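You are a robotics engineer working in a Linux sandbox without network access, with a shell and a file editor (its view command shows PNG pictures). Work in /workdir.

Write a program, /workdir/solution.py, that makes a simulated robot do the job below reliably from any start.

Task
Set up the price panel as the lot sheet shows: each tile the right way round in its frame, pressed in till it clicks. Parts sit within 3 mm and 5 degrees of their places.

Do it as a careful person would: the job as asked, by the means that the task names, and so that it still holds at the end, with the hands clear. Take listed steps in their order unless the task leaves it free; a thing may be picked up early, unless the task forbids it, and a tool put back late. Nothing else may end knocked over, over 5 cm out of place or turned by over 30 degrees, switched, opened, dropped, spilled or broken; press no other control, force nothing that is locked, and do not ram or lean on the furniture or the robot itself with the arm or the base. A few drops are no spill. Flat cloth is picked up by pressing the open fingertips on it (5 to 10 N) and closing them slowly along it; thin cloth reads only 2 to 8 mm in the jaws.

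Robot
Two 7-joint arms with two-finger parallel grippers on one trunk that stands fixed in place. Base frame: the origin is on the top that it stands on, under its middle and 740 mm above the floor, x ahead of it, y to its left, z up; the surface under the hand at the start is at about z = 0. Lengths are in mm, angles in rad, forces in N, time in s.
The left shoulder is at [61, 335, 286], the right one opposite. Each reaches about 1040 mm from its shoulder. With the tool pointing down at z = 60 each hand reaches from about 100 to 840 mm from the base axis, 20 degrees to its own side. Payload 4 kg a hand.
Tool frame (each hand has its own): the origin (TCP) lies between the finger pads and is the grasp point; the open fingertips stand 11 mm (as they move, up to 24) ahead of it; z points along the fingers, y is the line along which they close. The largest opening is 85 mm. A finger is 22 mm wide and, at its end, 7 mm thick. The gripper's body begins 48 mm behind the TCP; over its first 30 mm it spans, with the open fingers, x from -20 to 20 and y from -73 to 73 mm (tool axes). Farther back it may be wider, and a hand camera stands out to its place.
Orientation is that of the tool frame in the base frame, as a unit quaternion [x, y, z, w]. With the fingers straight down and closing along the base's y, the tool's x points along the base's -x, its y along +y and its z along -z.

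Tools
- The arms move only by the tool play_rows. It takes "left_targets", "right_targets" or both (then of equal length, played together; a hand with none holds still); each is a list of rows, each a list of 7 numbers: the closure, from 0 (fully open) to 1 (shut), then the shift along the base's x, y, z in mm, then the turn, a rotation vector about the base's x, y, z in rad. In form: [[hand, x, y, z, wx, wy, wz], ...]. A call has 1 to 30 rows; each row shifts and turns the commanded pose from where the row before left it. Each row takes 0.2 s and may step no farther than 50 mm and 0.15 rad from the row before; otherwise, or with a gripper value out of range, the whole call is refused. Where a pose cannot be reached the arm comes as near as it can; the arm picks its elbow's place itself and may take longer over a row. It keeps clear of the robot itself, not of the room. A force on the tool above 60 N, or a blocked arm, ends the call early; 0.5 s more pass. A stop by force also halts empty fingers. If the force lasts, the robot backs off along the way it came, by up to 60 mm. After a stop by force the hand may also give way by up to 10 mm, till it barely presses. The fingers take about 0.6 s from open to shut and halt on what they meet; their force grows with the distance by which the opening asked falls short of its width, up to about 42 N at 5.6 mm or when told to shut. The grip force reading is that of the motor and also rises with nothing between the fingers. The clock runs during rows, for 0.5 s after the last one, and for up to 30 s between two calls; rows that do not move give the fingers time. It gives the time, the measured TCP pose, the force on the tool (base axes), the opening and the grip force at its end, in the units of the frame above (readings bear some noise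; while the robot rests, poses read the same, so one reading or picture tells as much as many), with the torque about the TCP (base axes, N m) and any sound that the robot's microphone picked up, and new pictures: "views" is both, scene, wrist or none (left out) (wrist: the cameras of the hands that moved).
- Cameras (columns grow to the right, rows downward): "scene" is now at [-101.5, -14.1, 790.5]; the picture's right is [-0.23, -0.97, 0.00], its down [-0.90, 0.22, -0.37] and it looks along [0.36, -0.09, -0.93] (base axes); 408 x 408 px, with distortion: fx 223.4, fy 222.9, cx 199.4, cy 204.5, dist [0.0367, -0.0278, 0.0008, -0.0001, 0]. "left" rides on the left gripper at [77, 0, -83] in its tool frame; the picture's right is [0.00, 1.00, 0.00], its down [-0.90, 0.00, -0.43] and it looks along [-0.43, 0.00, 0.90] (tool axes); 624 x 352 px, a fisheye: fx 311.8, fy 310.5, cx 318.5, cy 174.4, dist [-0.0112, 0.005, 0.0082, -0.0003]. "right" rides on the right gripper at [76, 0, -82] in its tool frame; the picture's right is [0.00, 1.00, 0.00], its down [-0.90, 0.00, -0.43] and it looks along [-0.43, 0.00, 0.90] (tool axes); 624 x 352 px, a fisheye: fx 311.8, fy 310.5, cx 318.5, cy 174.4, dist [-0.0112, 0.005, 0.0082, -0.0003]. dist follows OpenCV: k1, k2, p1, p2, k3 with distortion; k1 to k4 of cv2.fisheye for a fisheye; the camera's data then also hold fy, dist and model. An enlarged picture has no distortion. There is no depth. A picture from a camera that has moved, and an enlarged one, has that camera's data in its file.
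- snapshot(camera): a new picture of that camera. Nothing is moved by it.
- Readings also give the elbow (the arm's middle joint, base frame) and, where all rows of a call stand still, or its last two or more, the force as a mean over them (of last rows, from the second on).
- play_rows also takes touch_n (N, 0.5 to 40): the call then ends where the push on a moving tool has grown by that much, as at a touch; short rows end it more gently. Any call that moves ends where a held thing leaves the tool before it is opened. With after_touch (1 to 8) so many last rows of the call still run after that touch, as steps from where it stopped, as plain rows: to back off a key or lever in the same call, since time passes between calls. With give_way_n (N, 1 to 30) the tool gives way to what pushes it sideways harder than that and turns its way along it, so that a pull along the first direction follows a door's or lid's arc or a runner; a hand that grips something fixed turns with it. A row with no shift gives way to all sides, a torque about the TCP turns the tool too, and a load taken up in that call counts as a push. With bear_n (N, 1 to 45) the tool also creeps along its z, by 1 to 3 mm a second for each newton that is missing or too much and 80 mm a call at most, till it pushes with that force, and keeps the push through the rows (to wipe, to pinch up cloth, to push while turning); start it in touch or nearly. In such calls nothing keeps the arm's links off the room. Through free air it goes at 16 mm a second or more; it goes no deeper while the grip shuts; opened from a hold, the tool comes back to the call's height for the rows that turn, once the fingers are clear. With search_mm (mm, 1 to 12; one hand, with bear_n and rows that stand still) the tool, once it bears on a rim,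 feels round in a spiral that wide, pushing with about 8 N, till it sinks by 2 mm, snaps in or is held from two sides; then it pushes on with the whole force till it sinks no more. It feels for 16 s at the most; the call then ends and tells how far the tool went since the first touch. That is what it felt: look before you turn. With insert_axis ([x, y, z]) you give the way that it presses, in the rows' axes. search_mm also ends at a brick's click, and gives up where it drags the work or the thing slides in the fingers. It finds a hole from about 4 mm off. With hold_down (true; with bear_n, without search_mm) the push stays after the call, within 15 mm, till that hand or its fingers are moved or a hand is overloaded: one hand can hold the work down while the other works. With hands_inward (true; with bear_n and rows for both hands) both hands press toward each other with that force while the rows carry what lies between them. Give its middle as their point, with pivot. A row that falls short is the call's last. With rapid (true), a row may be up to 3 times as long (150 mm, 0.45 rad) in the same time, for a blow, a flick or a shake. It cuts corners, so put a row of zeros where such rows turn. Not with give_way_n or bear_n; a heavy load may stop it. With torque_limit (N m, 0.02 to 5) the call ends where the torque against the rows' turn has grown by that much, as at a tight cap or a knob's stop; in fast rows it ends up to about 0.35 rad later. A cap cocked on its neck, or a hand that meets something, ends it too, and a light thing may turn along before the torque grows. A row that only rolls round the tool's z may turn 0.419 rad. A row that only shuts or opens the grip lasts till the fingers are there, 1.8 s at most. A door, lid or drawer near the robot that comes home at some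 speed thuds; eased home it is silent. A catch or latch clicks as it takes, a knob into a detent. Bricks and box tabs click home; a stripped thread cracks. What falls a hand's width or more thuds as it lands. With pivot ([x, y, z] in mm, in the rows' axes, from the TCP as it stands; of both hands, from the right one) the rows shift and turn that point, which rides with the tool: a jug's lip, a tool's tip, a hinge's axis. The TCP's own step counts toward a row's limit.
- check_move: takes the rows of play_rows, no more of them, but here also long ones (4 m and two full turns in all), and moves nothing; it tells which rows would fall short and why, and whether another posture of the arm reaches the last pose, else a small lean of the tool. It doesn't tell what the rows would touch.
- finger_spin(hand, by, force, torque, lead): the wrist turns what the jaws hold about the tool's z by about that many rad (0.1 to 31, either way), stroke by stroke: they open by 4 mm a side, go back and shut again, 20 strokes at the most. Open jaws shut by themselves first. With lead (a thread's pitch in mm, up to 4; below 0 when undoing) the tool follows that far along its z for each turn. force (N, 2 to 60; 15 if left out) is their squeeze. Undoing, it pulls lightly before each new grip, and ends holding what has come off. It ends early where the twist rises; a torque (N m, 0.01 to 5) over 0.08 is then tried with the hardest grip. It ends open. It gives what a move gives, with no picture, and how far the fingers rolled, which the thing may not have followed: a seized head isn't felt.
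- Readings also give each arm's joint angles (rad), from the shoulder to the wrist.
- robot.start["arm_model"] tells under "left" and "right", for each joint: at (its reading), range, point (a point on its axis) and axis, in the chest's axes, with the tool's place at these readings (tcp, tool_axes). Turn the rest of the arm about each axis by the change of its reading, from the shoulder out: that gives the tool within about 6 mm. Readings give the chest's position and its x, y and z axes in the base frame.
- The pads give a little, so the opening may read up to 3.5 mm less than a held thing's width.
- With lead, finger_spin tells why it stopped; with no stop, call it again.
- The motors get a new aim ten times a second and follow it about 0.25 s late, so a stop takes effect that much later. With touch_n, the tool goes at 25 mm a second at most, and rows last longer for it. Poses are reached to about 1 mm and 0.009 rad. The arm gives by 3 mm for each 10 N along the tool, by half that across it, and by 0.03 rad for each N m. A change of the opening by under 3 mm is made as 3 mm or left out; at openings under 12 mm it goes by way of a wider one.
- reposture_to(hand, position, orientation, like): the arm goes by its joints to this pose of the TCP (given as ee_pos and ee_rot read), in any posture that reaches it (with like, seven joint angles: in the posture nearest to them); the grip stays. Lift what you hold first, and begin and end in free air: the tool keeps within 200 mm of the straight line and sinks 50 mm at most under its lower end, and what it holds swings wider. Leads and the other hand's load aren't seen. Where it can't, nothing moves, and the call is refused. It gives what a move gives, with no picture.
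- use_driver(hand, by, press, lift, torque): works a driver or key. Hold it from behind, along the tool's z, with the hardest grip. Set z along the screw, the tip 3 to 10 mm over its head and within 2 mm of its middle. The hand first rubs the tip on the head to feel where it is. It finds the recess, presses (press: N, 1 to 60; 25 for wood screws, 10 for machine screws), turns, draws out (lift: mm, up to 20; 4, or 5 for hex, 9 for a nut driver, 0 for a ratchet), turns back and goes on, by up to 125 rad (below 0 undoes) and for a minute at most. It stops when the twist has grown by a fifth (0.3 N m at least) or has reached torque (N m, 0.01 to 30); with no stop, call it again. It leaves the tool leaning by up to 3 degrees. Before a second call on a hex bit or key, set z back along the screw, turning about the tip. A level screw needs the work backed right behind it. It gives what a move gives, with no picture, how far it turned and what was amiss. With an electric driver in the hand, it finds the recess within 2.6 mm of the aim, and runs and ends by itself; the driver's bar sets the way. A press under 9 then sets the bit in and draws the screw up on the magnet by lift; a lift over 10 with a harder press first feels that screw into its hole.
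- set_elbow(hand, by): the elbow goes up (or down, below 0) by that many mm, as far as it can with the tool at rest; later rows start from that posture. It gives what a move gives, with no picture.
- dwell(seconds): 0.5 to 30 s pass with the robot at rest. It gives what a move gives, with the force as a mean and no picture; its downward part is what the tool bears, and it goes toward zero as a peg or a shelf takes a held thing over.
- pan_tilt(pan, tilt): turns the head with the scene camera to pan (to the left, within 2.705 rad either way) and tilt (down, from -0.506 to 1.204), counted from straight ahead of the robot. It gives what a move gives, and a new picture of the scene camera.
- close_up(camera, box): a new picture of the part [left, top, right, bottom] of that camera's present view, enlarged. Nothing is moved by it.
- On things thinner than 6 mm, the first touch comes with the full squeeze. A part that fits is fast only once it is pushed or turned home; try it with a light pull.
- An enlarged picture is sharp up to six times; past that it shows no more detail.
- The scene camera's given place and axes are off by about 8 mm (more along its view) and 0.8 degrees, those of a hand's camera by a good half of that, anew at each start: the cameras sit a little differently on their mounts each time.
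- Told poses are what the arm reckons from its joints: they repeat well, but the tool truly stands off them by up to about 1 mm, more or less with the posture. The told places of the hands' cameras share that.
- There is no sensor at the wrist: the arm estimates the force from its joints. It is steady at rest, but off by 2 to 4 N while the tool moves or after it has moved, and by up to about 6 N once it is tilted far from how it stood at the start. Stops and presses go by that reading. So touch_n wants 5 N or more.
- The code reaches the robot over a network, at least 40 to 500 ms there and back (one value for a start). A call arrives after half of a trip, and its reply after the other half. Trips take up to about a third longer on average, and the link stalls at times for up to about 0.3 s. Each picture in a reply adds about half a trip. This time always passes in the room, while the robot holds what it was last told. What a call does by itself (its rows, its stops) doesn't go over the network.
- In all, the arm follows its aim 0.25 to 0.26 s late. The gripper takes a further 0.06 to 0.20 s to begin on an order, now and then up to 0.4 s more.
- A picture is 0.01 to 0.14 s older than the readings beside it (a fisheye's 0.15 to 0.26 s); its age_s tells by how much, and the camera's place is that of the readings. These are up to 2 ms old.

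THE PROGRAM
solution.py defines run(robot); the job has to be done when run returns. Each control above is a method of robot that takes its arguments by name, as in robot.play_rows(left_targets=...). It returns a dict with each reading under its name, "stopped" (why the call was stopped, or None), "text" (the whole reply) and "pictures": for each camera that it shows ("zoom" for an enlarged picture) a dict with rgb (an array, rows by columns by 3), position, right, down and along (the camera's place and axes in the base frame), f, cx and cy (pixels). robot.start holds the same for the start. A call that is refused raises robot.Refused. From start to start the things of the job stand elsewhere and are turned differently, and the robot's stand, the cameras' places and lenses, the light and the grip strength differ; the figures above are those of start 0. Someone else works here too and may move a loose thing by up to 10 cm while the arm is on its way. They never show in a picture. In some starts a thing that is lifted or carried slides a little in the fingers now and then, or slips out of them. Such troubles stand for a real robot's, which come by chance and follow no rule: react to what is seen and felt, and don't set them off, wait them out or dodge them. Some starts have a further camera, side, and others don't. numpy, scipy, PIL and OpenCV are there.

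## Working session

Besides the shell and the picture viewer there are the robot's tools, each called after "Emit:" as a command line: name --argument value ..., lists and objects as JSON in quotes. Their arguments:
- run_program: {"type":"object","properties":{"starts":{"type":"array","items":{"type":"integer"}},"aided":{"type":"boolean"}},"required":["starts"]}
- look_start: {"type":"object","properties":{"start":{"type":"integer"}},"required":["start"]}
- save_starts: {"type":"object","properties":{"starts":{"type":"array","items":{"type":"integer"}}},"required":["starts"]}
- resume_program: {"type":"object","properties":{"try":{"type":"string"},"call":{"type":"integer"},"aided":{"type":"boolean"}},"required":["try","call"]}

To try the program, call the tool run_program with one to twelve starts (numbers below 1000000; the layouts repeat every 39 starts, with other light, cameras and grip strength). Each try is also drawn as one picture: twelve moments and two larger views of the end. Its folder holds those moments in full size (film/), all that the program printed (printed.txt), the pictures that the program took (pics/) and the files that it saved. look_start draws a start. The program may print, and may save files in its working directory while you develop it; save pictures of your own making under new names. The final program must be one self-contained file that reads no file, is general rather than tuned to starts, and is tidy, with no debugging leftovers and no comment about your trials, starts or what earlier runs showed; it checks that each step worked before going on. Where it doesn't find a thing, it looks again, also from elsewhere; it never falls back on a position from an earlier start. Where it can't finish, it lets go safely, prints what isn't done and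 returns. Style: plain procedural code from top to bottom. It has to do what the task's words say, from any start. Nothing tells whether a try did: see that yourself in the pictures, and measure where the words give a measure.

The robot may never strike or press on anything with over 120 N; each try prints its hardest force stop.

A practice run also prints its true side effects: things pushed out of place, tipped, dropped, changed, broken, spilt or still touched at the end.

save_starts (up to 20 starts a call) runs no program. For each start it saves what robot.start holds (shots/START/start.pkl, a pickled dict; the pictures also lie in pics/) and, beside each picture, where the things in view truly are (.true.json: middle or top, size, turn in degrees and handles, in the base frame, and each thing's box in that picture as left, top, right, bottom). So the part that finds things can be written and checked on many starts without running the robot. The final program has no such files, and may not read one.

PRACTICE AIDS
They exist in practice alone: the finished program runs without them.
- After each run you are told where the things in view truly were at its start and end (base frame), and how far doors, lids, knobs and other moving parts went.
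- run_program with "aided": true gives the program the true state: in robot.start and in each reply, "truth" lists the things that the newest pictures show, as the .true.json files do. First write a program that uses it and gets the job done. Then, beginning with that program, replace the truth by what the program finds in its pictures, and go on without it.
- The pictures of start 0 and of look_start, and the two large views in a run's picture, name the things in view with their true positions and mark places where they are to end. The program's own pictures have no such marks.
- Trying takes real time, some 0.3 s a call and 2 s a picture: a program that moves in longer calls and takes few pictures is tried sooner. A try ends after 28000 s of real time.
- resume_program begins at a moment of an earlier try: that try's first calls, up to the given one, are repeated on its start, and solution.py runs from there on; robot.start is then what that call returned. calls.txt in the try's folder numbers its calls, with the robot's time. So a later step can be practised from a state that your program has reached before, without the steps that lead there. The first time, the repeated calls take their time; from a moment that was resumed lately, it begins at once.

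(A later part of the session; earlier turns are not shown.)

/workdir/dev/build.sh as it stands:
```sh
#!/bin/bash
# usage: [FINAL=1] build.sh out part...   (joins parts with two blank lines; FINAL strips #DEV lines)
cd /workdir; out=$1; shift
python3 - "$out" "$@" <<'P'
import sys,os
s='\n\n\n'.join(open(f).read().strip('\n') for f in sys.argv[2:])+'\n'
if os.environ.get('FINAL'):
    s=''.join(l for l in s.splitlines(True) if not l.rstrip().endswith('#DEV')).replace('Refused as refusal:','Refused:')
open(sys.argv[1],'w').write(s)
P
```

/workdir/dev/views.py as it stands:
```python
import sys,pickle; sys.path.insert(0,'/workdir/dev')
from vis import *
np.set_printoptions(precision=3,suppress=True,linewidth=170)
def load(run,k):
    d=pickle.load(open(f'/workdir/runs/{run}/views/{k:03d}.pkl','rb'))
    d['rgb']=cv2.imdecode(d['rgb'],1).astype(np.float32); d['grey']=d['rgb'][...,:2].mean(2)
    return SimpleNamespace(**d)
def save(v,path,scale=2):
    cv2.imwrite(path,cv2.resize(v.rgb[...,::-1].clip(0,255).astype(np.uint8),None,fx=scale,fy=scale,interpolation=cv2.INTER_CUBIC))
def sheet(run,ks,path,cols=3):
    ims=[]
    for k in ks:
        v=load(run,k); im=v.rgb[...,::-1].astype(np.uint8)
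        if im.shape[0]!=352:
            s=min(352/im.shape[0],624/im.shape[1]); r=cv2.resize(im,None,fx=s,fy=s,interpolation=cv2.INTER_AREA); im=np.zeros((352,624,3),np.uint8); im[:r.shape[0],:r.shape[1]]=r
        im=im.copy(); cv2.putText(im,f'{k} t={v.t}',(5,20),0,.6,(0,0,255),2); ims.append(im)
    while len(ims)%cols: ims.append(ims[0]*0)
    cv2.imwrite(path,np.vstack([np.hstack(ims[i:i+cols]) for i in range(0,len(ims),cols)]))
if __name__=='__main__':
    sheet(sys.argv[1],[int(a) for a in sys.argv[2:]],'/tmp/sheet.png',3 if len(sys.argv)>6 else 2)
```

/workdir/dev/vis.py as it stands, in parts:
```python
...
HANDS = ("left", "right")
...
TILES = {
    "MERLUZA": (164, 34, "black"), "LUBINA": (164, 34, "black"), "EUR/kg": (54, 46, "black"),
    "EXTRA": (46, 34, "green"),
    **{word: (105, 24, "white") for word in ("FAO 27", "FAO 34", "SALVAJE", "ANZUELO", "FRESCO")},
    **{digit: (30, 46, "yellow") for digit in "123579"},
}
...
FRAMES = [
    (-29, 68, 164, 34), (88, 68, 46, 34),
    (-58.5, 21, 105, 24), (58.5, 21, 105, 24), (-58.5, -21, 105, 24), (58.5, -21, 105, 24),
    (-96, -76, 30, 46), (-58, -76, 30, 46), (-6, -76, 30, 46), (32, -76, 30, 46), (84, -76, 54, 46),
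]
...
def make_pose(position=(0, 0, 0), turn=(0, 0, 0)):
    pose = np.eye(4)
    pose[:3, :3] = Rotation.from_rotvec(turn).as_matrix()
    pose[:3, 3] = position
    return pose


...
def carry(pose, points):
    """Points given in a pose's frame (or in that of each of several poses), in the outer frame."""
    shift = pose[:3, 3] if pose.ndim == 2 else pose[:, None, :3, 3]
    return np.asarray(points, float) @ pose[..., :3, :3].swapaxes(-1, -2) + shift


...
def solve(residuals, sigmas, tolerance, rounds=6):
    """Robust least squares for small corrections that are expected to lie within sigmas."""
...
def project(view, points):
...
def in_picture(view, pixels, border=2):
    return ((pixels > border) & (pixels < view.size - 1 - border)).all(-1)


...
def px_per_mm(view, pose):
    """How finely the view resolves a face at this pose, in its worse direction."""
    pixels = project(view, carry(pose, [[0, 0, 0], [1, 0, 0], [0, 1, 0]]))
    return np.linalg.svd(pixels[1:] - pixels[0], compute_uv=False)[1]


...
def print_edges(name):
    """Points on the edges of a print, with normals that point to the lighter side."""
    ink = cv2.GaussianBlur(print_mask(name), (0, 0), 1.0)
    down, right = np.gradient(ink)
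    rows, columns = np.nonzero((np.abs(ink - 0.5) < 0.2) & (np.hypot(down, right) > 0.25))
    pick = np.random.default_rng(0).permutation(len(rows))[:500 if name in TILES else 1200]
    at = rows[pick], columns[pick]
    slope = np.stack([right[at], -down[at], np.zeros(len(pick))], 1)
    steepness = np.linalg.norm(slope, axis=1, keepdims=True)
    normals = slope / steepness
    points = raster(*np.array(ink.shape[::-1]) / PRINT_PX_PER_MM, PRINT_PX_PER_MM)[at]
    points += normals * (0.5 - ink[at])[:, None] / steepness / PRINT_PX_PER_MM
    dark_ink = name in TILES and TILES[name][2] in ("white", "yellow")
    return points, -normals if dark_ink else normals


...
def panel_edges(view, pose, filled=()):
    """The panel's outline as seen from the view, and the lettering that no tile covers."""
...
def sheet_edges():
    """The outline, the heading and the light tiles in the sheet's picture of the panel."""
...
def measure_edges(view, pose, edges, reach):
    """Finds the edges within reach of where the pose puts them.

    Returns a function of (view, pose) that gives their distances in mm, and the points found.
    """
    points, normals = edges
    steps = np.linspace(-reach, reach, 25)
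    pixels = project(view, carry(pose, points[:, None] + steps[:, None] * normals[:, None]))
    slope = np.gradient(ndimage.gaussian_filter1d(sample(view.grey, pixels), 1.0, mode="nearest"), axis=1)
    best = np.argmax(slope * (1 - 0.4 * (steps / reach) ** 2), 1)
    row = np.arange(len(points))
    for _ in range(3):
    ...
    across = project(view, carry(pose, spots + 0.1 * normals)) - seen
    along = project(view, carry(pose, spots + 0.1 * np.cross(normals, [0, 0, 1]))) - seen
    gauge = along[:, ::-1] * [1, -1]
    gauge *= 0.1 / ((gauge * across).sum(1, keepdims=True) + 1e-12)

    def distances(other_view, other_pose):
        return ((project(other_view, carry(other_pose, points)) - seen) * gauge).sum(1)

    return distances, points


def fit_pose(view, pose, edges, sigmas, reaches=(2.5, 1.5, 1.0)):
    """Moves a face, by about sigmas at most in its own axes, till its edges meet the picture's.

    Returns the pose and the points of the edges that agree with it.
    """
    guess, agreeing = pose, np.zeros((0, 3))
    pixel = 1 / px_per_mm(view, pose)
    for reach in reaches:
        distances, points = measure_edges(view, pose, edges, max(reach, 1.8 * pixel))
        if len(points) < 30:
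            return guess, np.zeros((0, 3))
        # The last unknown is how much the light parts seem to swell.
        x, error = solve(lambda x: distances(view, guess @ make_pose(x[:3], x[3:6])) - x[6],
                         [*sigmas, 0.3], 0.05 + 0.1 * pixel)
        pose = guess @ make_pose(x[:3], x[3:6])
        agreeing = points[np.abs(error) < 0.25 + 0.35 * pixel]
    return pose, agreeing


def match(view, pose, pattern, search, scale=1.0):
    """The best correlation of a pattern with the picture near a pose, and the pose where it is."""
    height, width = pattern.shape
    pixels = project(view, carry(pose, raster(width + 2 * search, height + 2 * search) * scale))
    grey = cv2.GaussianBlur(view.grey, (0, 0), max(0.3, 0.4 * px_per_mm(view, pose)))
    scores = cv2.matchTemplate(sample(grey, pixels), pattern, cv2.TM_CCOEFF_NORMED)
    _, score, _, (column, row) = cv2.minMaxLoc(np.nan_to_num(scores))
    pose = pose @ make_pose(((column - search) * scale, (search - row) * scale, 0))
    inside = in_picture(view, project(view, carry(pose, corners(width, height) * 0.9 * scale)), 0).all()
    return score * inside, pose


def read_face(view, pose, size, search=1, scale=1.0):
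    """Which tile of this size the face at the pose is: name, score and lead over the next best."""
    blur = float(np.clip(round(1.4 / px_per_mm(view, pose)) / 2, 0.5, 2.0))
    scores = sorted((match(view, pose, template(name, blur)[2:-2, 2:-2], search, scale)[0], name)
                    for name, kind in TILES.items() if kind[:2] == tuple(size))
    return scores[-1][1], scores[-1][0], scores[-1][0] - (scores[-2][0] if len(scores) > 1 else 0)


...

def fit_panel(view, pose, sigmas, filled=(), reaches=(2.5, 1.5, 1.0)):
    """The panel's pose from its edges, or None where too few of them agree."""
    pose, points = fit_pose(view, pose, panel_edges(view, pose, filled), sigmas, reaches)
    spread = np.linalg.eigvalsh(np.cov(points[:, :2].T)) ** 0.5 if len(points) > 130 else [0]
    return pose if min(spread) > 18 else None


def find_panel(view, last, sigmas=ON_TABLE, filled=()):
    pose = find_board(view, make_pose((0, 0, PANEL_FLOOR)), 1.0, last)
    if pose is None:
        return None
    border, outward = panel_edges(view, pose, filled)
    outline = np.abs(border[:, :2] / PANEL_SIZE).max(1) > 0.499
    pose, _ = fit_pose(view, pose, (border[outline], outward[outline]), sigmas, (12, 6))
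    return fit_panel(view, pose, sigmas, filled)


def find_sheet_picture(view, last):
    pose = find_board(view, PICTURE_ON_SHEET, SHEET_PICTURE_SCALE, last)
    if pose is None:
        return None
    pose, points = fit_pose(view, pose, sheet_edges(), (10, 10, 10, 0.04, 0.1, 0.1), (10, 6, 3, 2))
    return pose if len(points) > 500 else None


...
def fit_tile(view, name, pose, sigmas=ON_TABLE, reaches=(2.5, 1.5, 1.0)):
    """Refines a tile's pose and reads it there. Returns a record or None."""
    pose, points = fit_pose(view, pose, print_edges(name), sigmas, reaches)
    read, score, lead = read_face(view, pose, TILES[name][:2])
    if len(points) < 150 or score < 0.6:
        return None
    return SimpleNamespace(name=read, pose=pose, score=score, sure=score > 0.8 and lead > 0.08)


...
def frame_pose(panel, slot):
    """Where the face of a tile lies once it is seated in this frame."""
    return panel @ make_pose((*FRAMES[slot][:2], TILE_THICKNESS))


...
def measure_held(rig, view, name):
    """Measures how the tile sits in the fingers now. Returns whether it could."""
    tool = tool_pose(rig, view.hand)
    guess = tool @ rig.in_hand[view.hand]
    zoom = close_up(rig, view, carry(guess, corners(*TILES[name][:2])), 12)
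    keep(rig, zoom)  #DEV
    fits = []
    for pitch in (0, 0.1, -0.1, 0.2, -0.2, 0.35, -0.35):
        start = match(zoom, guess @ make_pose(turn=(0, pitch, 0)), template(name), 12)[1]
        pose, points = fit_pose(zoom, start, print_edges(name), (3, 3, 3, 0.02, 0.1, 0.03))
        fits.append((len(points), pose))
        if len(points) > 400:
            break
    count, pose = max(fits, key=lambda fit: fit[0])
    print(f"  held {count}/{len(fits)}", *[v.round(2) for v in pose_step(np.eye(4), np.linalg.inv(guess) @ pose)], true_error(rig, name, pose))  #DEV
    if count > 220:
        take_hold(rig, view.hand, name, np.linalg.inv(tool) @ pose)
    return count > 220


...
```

View /tmp/sheet.png

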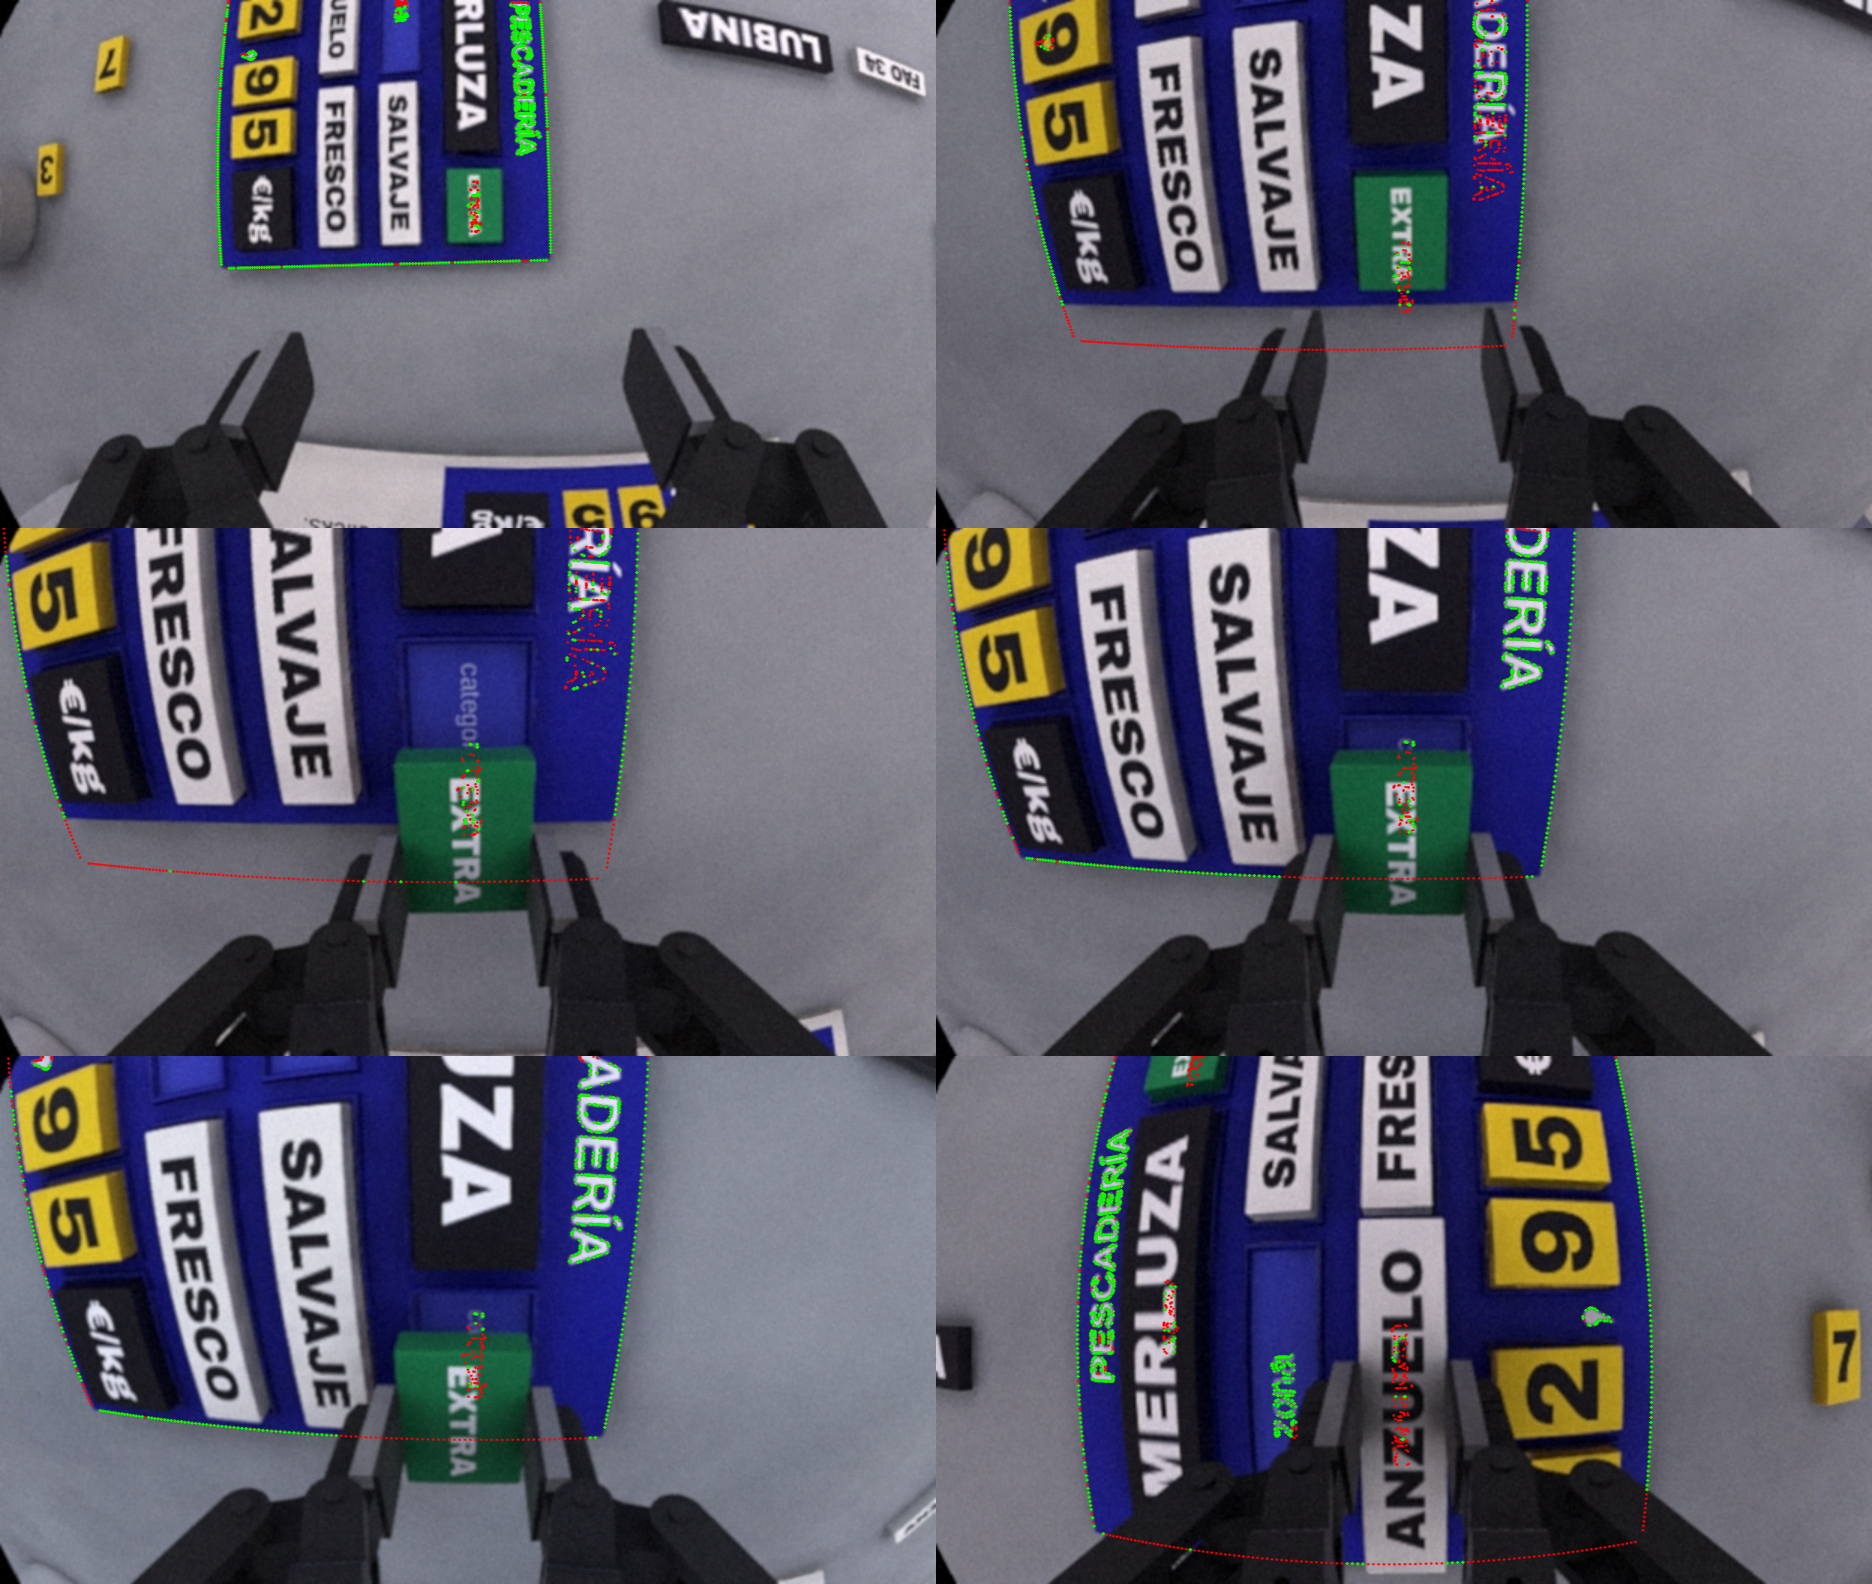

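```bash
cd /workdir && python - <<'E'
p='dev/parts/20_vision.py'; s=open(p).read()
s=s.replace('''    Returns a function of (view, pose) that gives their distances in mm, and the points found.''','''    Returns a function of (view, pose) that gives their distances in mm, and which of them were found.''')
s=s.replace("    return distances, points\n","    return distances, found\n")
a=s.index('def fit_pose('); b=s.index('def match(')
s=s[:a]+'''def fit_pose(view, pose, edges, sigmas, reaches=(2.5, 1.5, 1.0)):
    """Moves a face, by about sigmas at most in its own axes, till its edges meet the picture's.

    Returns the pose and which points of the edges agree with it.
    """
    guess, pixel = pose, 1 / px_per_mm(view, pose)
    for reach in reaches:
        distances, agree = measure_edges(view, pose, edges, max(reach, 1.8 * pixel))
        if agree.sum() < 30:
            return guess, np.zeros_like(agree)
        # The last unknown is how much the light parts seem to swell.
        x, error = solve(lambda x: distances(view, guess @ make_pose(x[:3], x[3:6])) - x[6],
                         [*sigmas, 0.3], 0.05 + 0.1 * pixel)
        pose = guess @ make_pose(x[:3], x[3:6])
        agree[agree.copy()] = np.abs(error) < 0.25 + 0.35 * pixel
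    return pose, agree


'''+s[b:]
s=s.replace("pick = np.random.default_rng(0).permutation(len(rows))[:500 if name in TILES else 1200]","pick = np.resize(np.random.default_rng(0).permutation(len(rows)), 500 if name in TILES else 1200)")
s=s.replace('''    pose, points = fit_pose(view, pose, sheet_edges(), (10, 10, 10, 0.04, 0.1, 0.1), (10, 6, 3, 2))
    return pose if len(points) > 500 else None''','''    pose, agree = fit_pose(view, pose, sheet_edges(), (10, 10, 10, 0.04, 0.1, 0.1), (10, 6, 3, 2))
    return pose if agree.sum() > 500 else None''')
s=s.replace('''    pose, points = fit_pose(view, pose, print_edges(name), sigmas, reaches)
    read, score, lead = read_face(view, pose, TILES[name][:2])
    if len(points) < 150 or score < 0.6:''','''    pose, agree = fit_pose(view, pose, print_edges(name), sigmas, reaches)
    read, score, lead = read_face(view, pose, TILES[name][:2])
    if agree.mean() < 0.3 or score < 0.6:''')
a=s.index('def fit_panel('); b=s.index('def find_panel(')
s=s[:a]+'''def clear_of_gripper(view, pixels):
    """Whether these pixels of a hand camera lie outside the part that its own fingers may hide."""
    across, down = np.moveaxis((pixels - view.centre) / view.focal, -1, 0)
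    return in_picture(view, pixels, 8) & (down < 0.05 + 0.4 * np.maximum(np.abs(across) - 0.42, 0))


def fit_panel(view, pose, sigmas, filled=(), reaches=(2.5, 1.5, 1.0)):
    """The panel's pose from its edges, or None unless most of those that run either way agree."""
    points, normals = panel_edges(view, pose, filled)
    pose, agree = fit_pose(view, pose, (points, normals), sigmas, reaches)
    shown = clear_of_gripper(view, project(view, carry(pose, points)))
    facing = np.abs(normals[:, :2].T) > 0.7
    STATS[:] = [*(facing & agree).sum(1), *(facing & shown).sum(1), *((facing & shown & agree).sum(1) / ((facing & shown).sum(1) + 1e-9)).round(2)]  #DEV
    if agree.sum() < 130 or ((facing & shown & agree).sum(1) < 0.5 * (facing & shown).sum(1)).any():
        return None
    return pose if np.linalg.eigvalsh(np.cov(points[agree, :2].T))[0] > 18 ** 2 else None


'''+s[b:]
open(p,'w').write(s)
p='dev/parts/60_job.py'; s=open(p).read()
s=s.replace('''        pose, points = fit_pose(zoom, start, print_edges(name), (3, 3, 3, 0.02, 0.1, 0.03))
        fits.append((len(points), pose))
        if len(points) > 400:
            break
    count, pose = max(fits, key=lambda fit: fit[0])
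    print(f"  held {count}/{len(fits)}"''','''        pose, agree = fit_pose(zoom, start, print_edges(name), (3, 3, 3, 0.02, 0.1, 0.03))
        fits.append((agree.mean(), pose))
        if agree.mean() > 0.8:
            break
    share, pose = max(fits, key=lambda fit: fit[0])
    print(f"  held {int(share * 500)}/{len(fits)}"''').replace("if count > 220:","if share > 0.45:").replace("return count > 220","return share > 0.45")
open(p,'w').write(s)
open('dev/parts/80_dev.py','a').write("STATS = []  #DEV\n")
E
dev/build.sh dev/vis.py dev/parts/[0-9]*
cat > /tmp/pf.py <<'E'
import sys,glob; sys.path.insert(0,'/workdir/dev')
from views import *
import vis
for run in sys.argv[1:]:
    n=len(glob.glob(f'runs/{run}/views/*.pkl'))
    for k in range(1,n+1):
        v=load(run,k)
        if v.fisheye is None or v.panel is None: continue
        held=[h for h in HANDS if v.in_hand[h] is not None]
        if not held: continue
        tile=v.tools[held[0]]@v.in_hand[held[0]]
        slot=int(np.argmin([np.linalg.norm(frame_pose(v.panel,s)[:2,3]-tile[:2,3]) for s in range(11)]))
        filled=[FRAMES[s] for s in [*v.seated,slot]]
        p=fit_panel(v,v.panel,(4, 4, 3, 0.01, 0.01, 0.02),filled,(5, 2.5, 1.5, 1)); st=[float(x) for x in vis.STATS]
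        bad=[]
        for d in [(12,0),(-12,0),(23,0),(-23,0),(50,0),(-50,0),(0,12),(0,-12),(0,30),(0,-30)]:
            q=fit_panel(v,v.panel@make_pose((*d,0)),(4, 4, 3, 0.01, 0.01, 0.02),filled,(5, 2.5, 1.5, 1))
            if q is not None and (p is None or np.linalg.norm(q[:2,3]-p[:2,3])>2): bad.append((d,[float(x) for x in vis.STATS[2:]]))
        print(run,k,'slot',slot,len(v.seated),p is not None,st,bad)
E
python /tmp/pf.py 011_start10 011_start27 011_start8 | cut -c1-220
```

```text
011_start10 16 slot 3 0 True [347.0, 517.0, 273.0, 400.0, 0.99, 0.96] []
011_start10 19 slot 5 1 True [301.0, 486.0, 252.0, 435.0, 0.97, 0.92] []
011_start10 22 slot 8 2 True [207.0, 150.0, 81.0, 129.0, 1.0, 0.88] [((0, 12), [72.0, 129.0, 0.79, 0.5])]
011_start10 25 slot 10 3 True [306.0, 329.0, 245.0, 314.0, 0.94, 0.86] []
011_start10 28 slot 9 4 True [451.0, 528.0, 363.0, 516.0, 0.97, 0.86] []
011_start10 31 slot 7 5 True [183.0, 166.0, 188.0, 82.0, 0.81, 1.0] []
011_start10 34 slot 6 6 True [419.0, 490.0, 350.0, 492.0, 0.99, 0.91] []
011_start10 40 slot 6 6 True [424.0, 465.0, 344.0, 475.0, 0.99, 0.91] []
011_start10 43 slot 0 7 True [332.0, 456.0, 297.0, 306.0, 0.99, 0.98] [((50, 0), [135.0, 70.0, 0.5, 0.83])]
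011_start10 47 slot 0 7 True [337.0, 481.0, 299.0, 331.0, 0.98, 0.95] []
011_start10 51 slot 0 7 True [332.0, 478.0, 298.0, 334.0, 0.99, 0.95] [((50, 0), [131.0, 69.0, 0.5, 0.75])]
011_start10 55 slot 0 7 True [339.0, 470.0, 295.0, 337.0, 0.99, 0.94] []
011_start10 58 slot 1 7 True [237.0, 263.0, 164.0, 255.0, 1.0, 0.93] []
011_start10 62 slot 1 7 True [245.0, 254.0, 172.0, 251.0, 1.0, 0.88] []
011_start10 64 slot 1 7 True [264.0, 300.0, 200.0, 288.0, 0.99, 0.9] []
011_start10 68 slot 1 7 True [242.0, 241.0, 170.0, 246.0, 0.99, 0.86] []
011_start10 72 slot 1 7 True [239.0, 244.0, 174.0, 245.0, 1.0, 0.87] []
011_start10 75 slot 4 7 True [362.0, 531.0, 292.0, 511.0, 0.89, 0.82] []
011_start10 88 slot 1 9 False [55.0, 139.0, 154.0, 213.0, 0.31, 0.54] [((-23, 0), [129.0, 121.0, 0.99, 0.93])]
011_start10 92 slot 1 9 False [40.0, 141.0, 156.0, 211.0, 0.24, 0.57] [((-23, 0), [130.0, 117.0, 1.0, 0.93]), ((0, -30), [168.0, 174.0, 0.54, 0.57])]
011_start10 99 slot 1 9 True [203.0, 238.0, 155.0, 220.0, 0.99, 0.94] []
011_start10 112 slot 1 9 True [225.0, 257.0, 161.0, 240.0, 0.99, 0.94] []
011_start10 117 slot 1 9 True [206.0, 239.0, 163.0, 232.0, 0.99, 0.91] []
011_start27 21 slot 5 0 True [391.0, 588.0, 286.0, 494.0, 0.99, 0.94] []
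011_start27 24 slot 0 1 True [376.0, 489.0, 326.0, 323.0, 0.98, 0.99] [((12, 0), [299.0, 231.0, 0.55, 0.7])]
011_start27 27 slot 4 2 True [404.0, 506.0, 171.0, 130.0, 1.0, 0.99] []
011_start27 30 slot 8 3 True [406.0, 450.0, 279.0, 413.0, 0.92, 0.73] []
011_start27 33 slot 9 4 True [317.0, 302.0, 280.0, 291.0, 0.71, 0.71] []
011_start27 36 slot 3 5 True [317.0, 488.0, 233.0, 405.0, 0.98, 0.99] []
011_start27 39 slot 2 6 True [267.0, 375.0, 115.0, 75.0, 1.0, 1.0] []
011_start27 42 slot 1 7 True [162.0, 194.0, 155.0, 196.0, 0.9, 0.87] []
011_start27 48 slot 1 7 True [214.0, 232.0, 159.0, 229.0, 0.99, 0.86] []
011_start27 53 slot 1 7 True [183.0, 209.0, 165.0, 212.0, 0.96, 0.85] []
011_start27 56 slot 10 7 False [93.0, 92.0, 57.0, 116.0, 0.09, 0.59] []
011_start27 59 slot 7 8 True [90.0, 74.0, 70.0, 10.0, 0.66, 0.9] []
011_start27 62 slot 6 9 True [157.0, 188.0, 97.0, 209.0, 0.8, 0.66] []
011_start27 70 slot 1 10 True [123.0, 127.0, 115.0, 38.0, 1.0, 0.97] [((-12, 0), [115.0, 26.0, 0.61, 1.0])]
011_start8 12 slot 0 0 True [326.0, 483.0, 301.0, 354.0, 0.98, 0.99] [((12, 0), [316.0, 278.0, 0.52, 0.68])]
011_start8 15 slot 2 1 True [321.0, 445.0, 156.0, 107.0, 1.0, 1.0] [((12, 0), [139.0, 77.0, 0.52, 0.95]), ((0, 12), [163.0, 108.0, 0.8, 0.5])]
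011_start8 18 slot 1 2 True [340.0, 386.0, 270.0, 356.0, 0.99, 0.99] []
011_start8 21 slot 4 3 True [371.0, 492.0, 152.0, 111.0, 0.99, 0.99] []
011_start8 24 slot 8 4 True [205.0, 166.0, 80.0, 129.0, 1.0, 1.0] [((0, -12), [88.0, 129.0, 0.77, 0.52])]
011_start8 27 slot 5 5 True [334.0, 377.0, 179.0, 119.0, 0.97, 0.92] []
011_start8 30 slot 3 6 True [253.0, 421.0, 225.0, 377.0, 0.97, 0.93] []
011_start8 33 slot 10 7 True [87.0, 69.0, 90.0, 33.0, 0.8, 0.76] []
011_start8 36 slot 6 8 True [90.0, 129.0, 74.0, 126.0, 0.61, 1.0] []
011_start8 39 slot 9 9 True [178.0, 290.0, 214.0, 272.0, 0.63, 0.61] []
011_start8 43 slot 7 10 True [302.0, 278.0, 221.0, 382.0, 0.86, 0.61] []
```

```bash
cd /workdir && cat > /tmp/pv.py <<'E'
import sys; sys.path.insert(0,'/workdir/dev')
from views import *
ims=[]
for a in sys.argv[1:]:
    run,k=a.split(':'); k=int(k)
    v=load(run,k); filled=[FRAMES[s] for s in v.seated]
    held=[h for h in HANDS if v.in_hand[h] is not None]
    if held:
        tile=v.tools[held[0]]@v.in_hand[held[0]]
        filled.append(FRAMES[int(np.argmin([np.linalg.norm(frame_pose(v.panel,s)[:2,3]-tile[:2,3]) for s in range(11)]))])
    E=panel_edges(v,v.panel,filled)
    pose,ag=fit_pose(v,v.panel,E,(4, 4, 3, 0.01, 0.01, 0.02),(5, 2.5, 1.5, 1))
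    print(k,v.panel[:3,3].round(1),pose[:3,3].round(1),ag.sum())
    im=cv2.resize(v.rgb[...,::-1].astype(np.uint8),None,fx=1.5,fy=1.5)
    for p,g in zip(project(v,carry(pose,E[0])),ag): cv2.circle(im,tuple(((p+.5)*24-8).astype(int).clip(-9999,99999).tolist()),14,(0,255,0) if g else (0,0,255),-1,cv2.LINE_AA,4)
    ims.append(im)
while len(ims)%2: ims.append(ims[0]*0)
cv2.imwrite('/tmp/sheet.png',np.vstack([np.hstack(ims[i:i+2]) for i in range(0,len(ims),2)]))
E
python /tmp/pv.py 011_start27:56 011_start27:59 011_start27:33 011_start8:36 011_start8:39 011_start8:43
```

```text
56 [250.5  12.5   8. ] [251.6  12.5   9.1] 185
59 [251.6  12.5   8. ] [248.6  11.2   9. ] 160
33 [247.6  12.9   8. ] [248.6  12.7   9. ] 600
36 [ 273.8 -108.2    8. ] [ 274.5 -109.2    8.2] 215
39 [ 274.5 -109.2    8. ] [ 274.  -108.5    8.2] 465
43 [ 274.  -108.5    8. ] [ 275.3 -109.     8.5] 566
```

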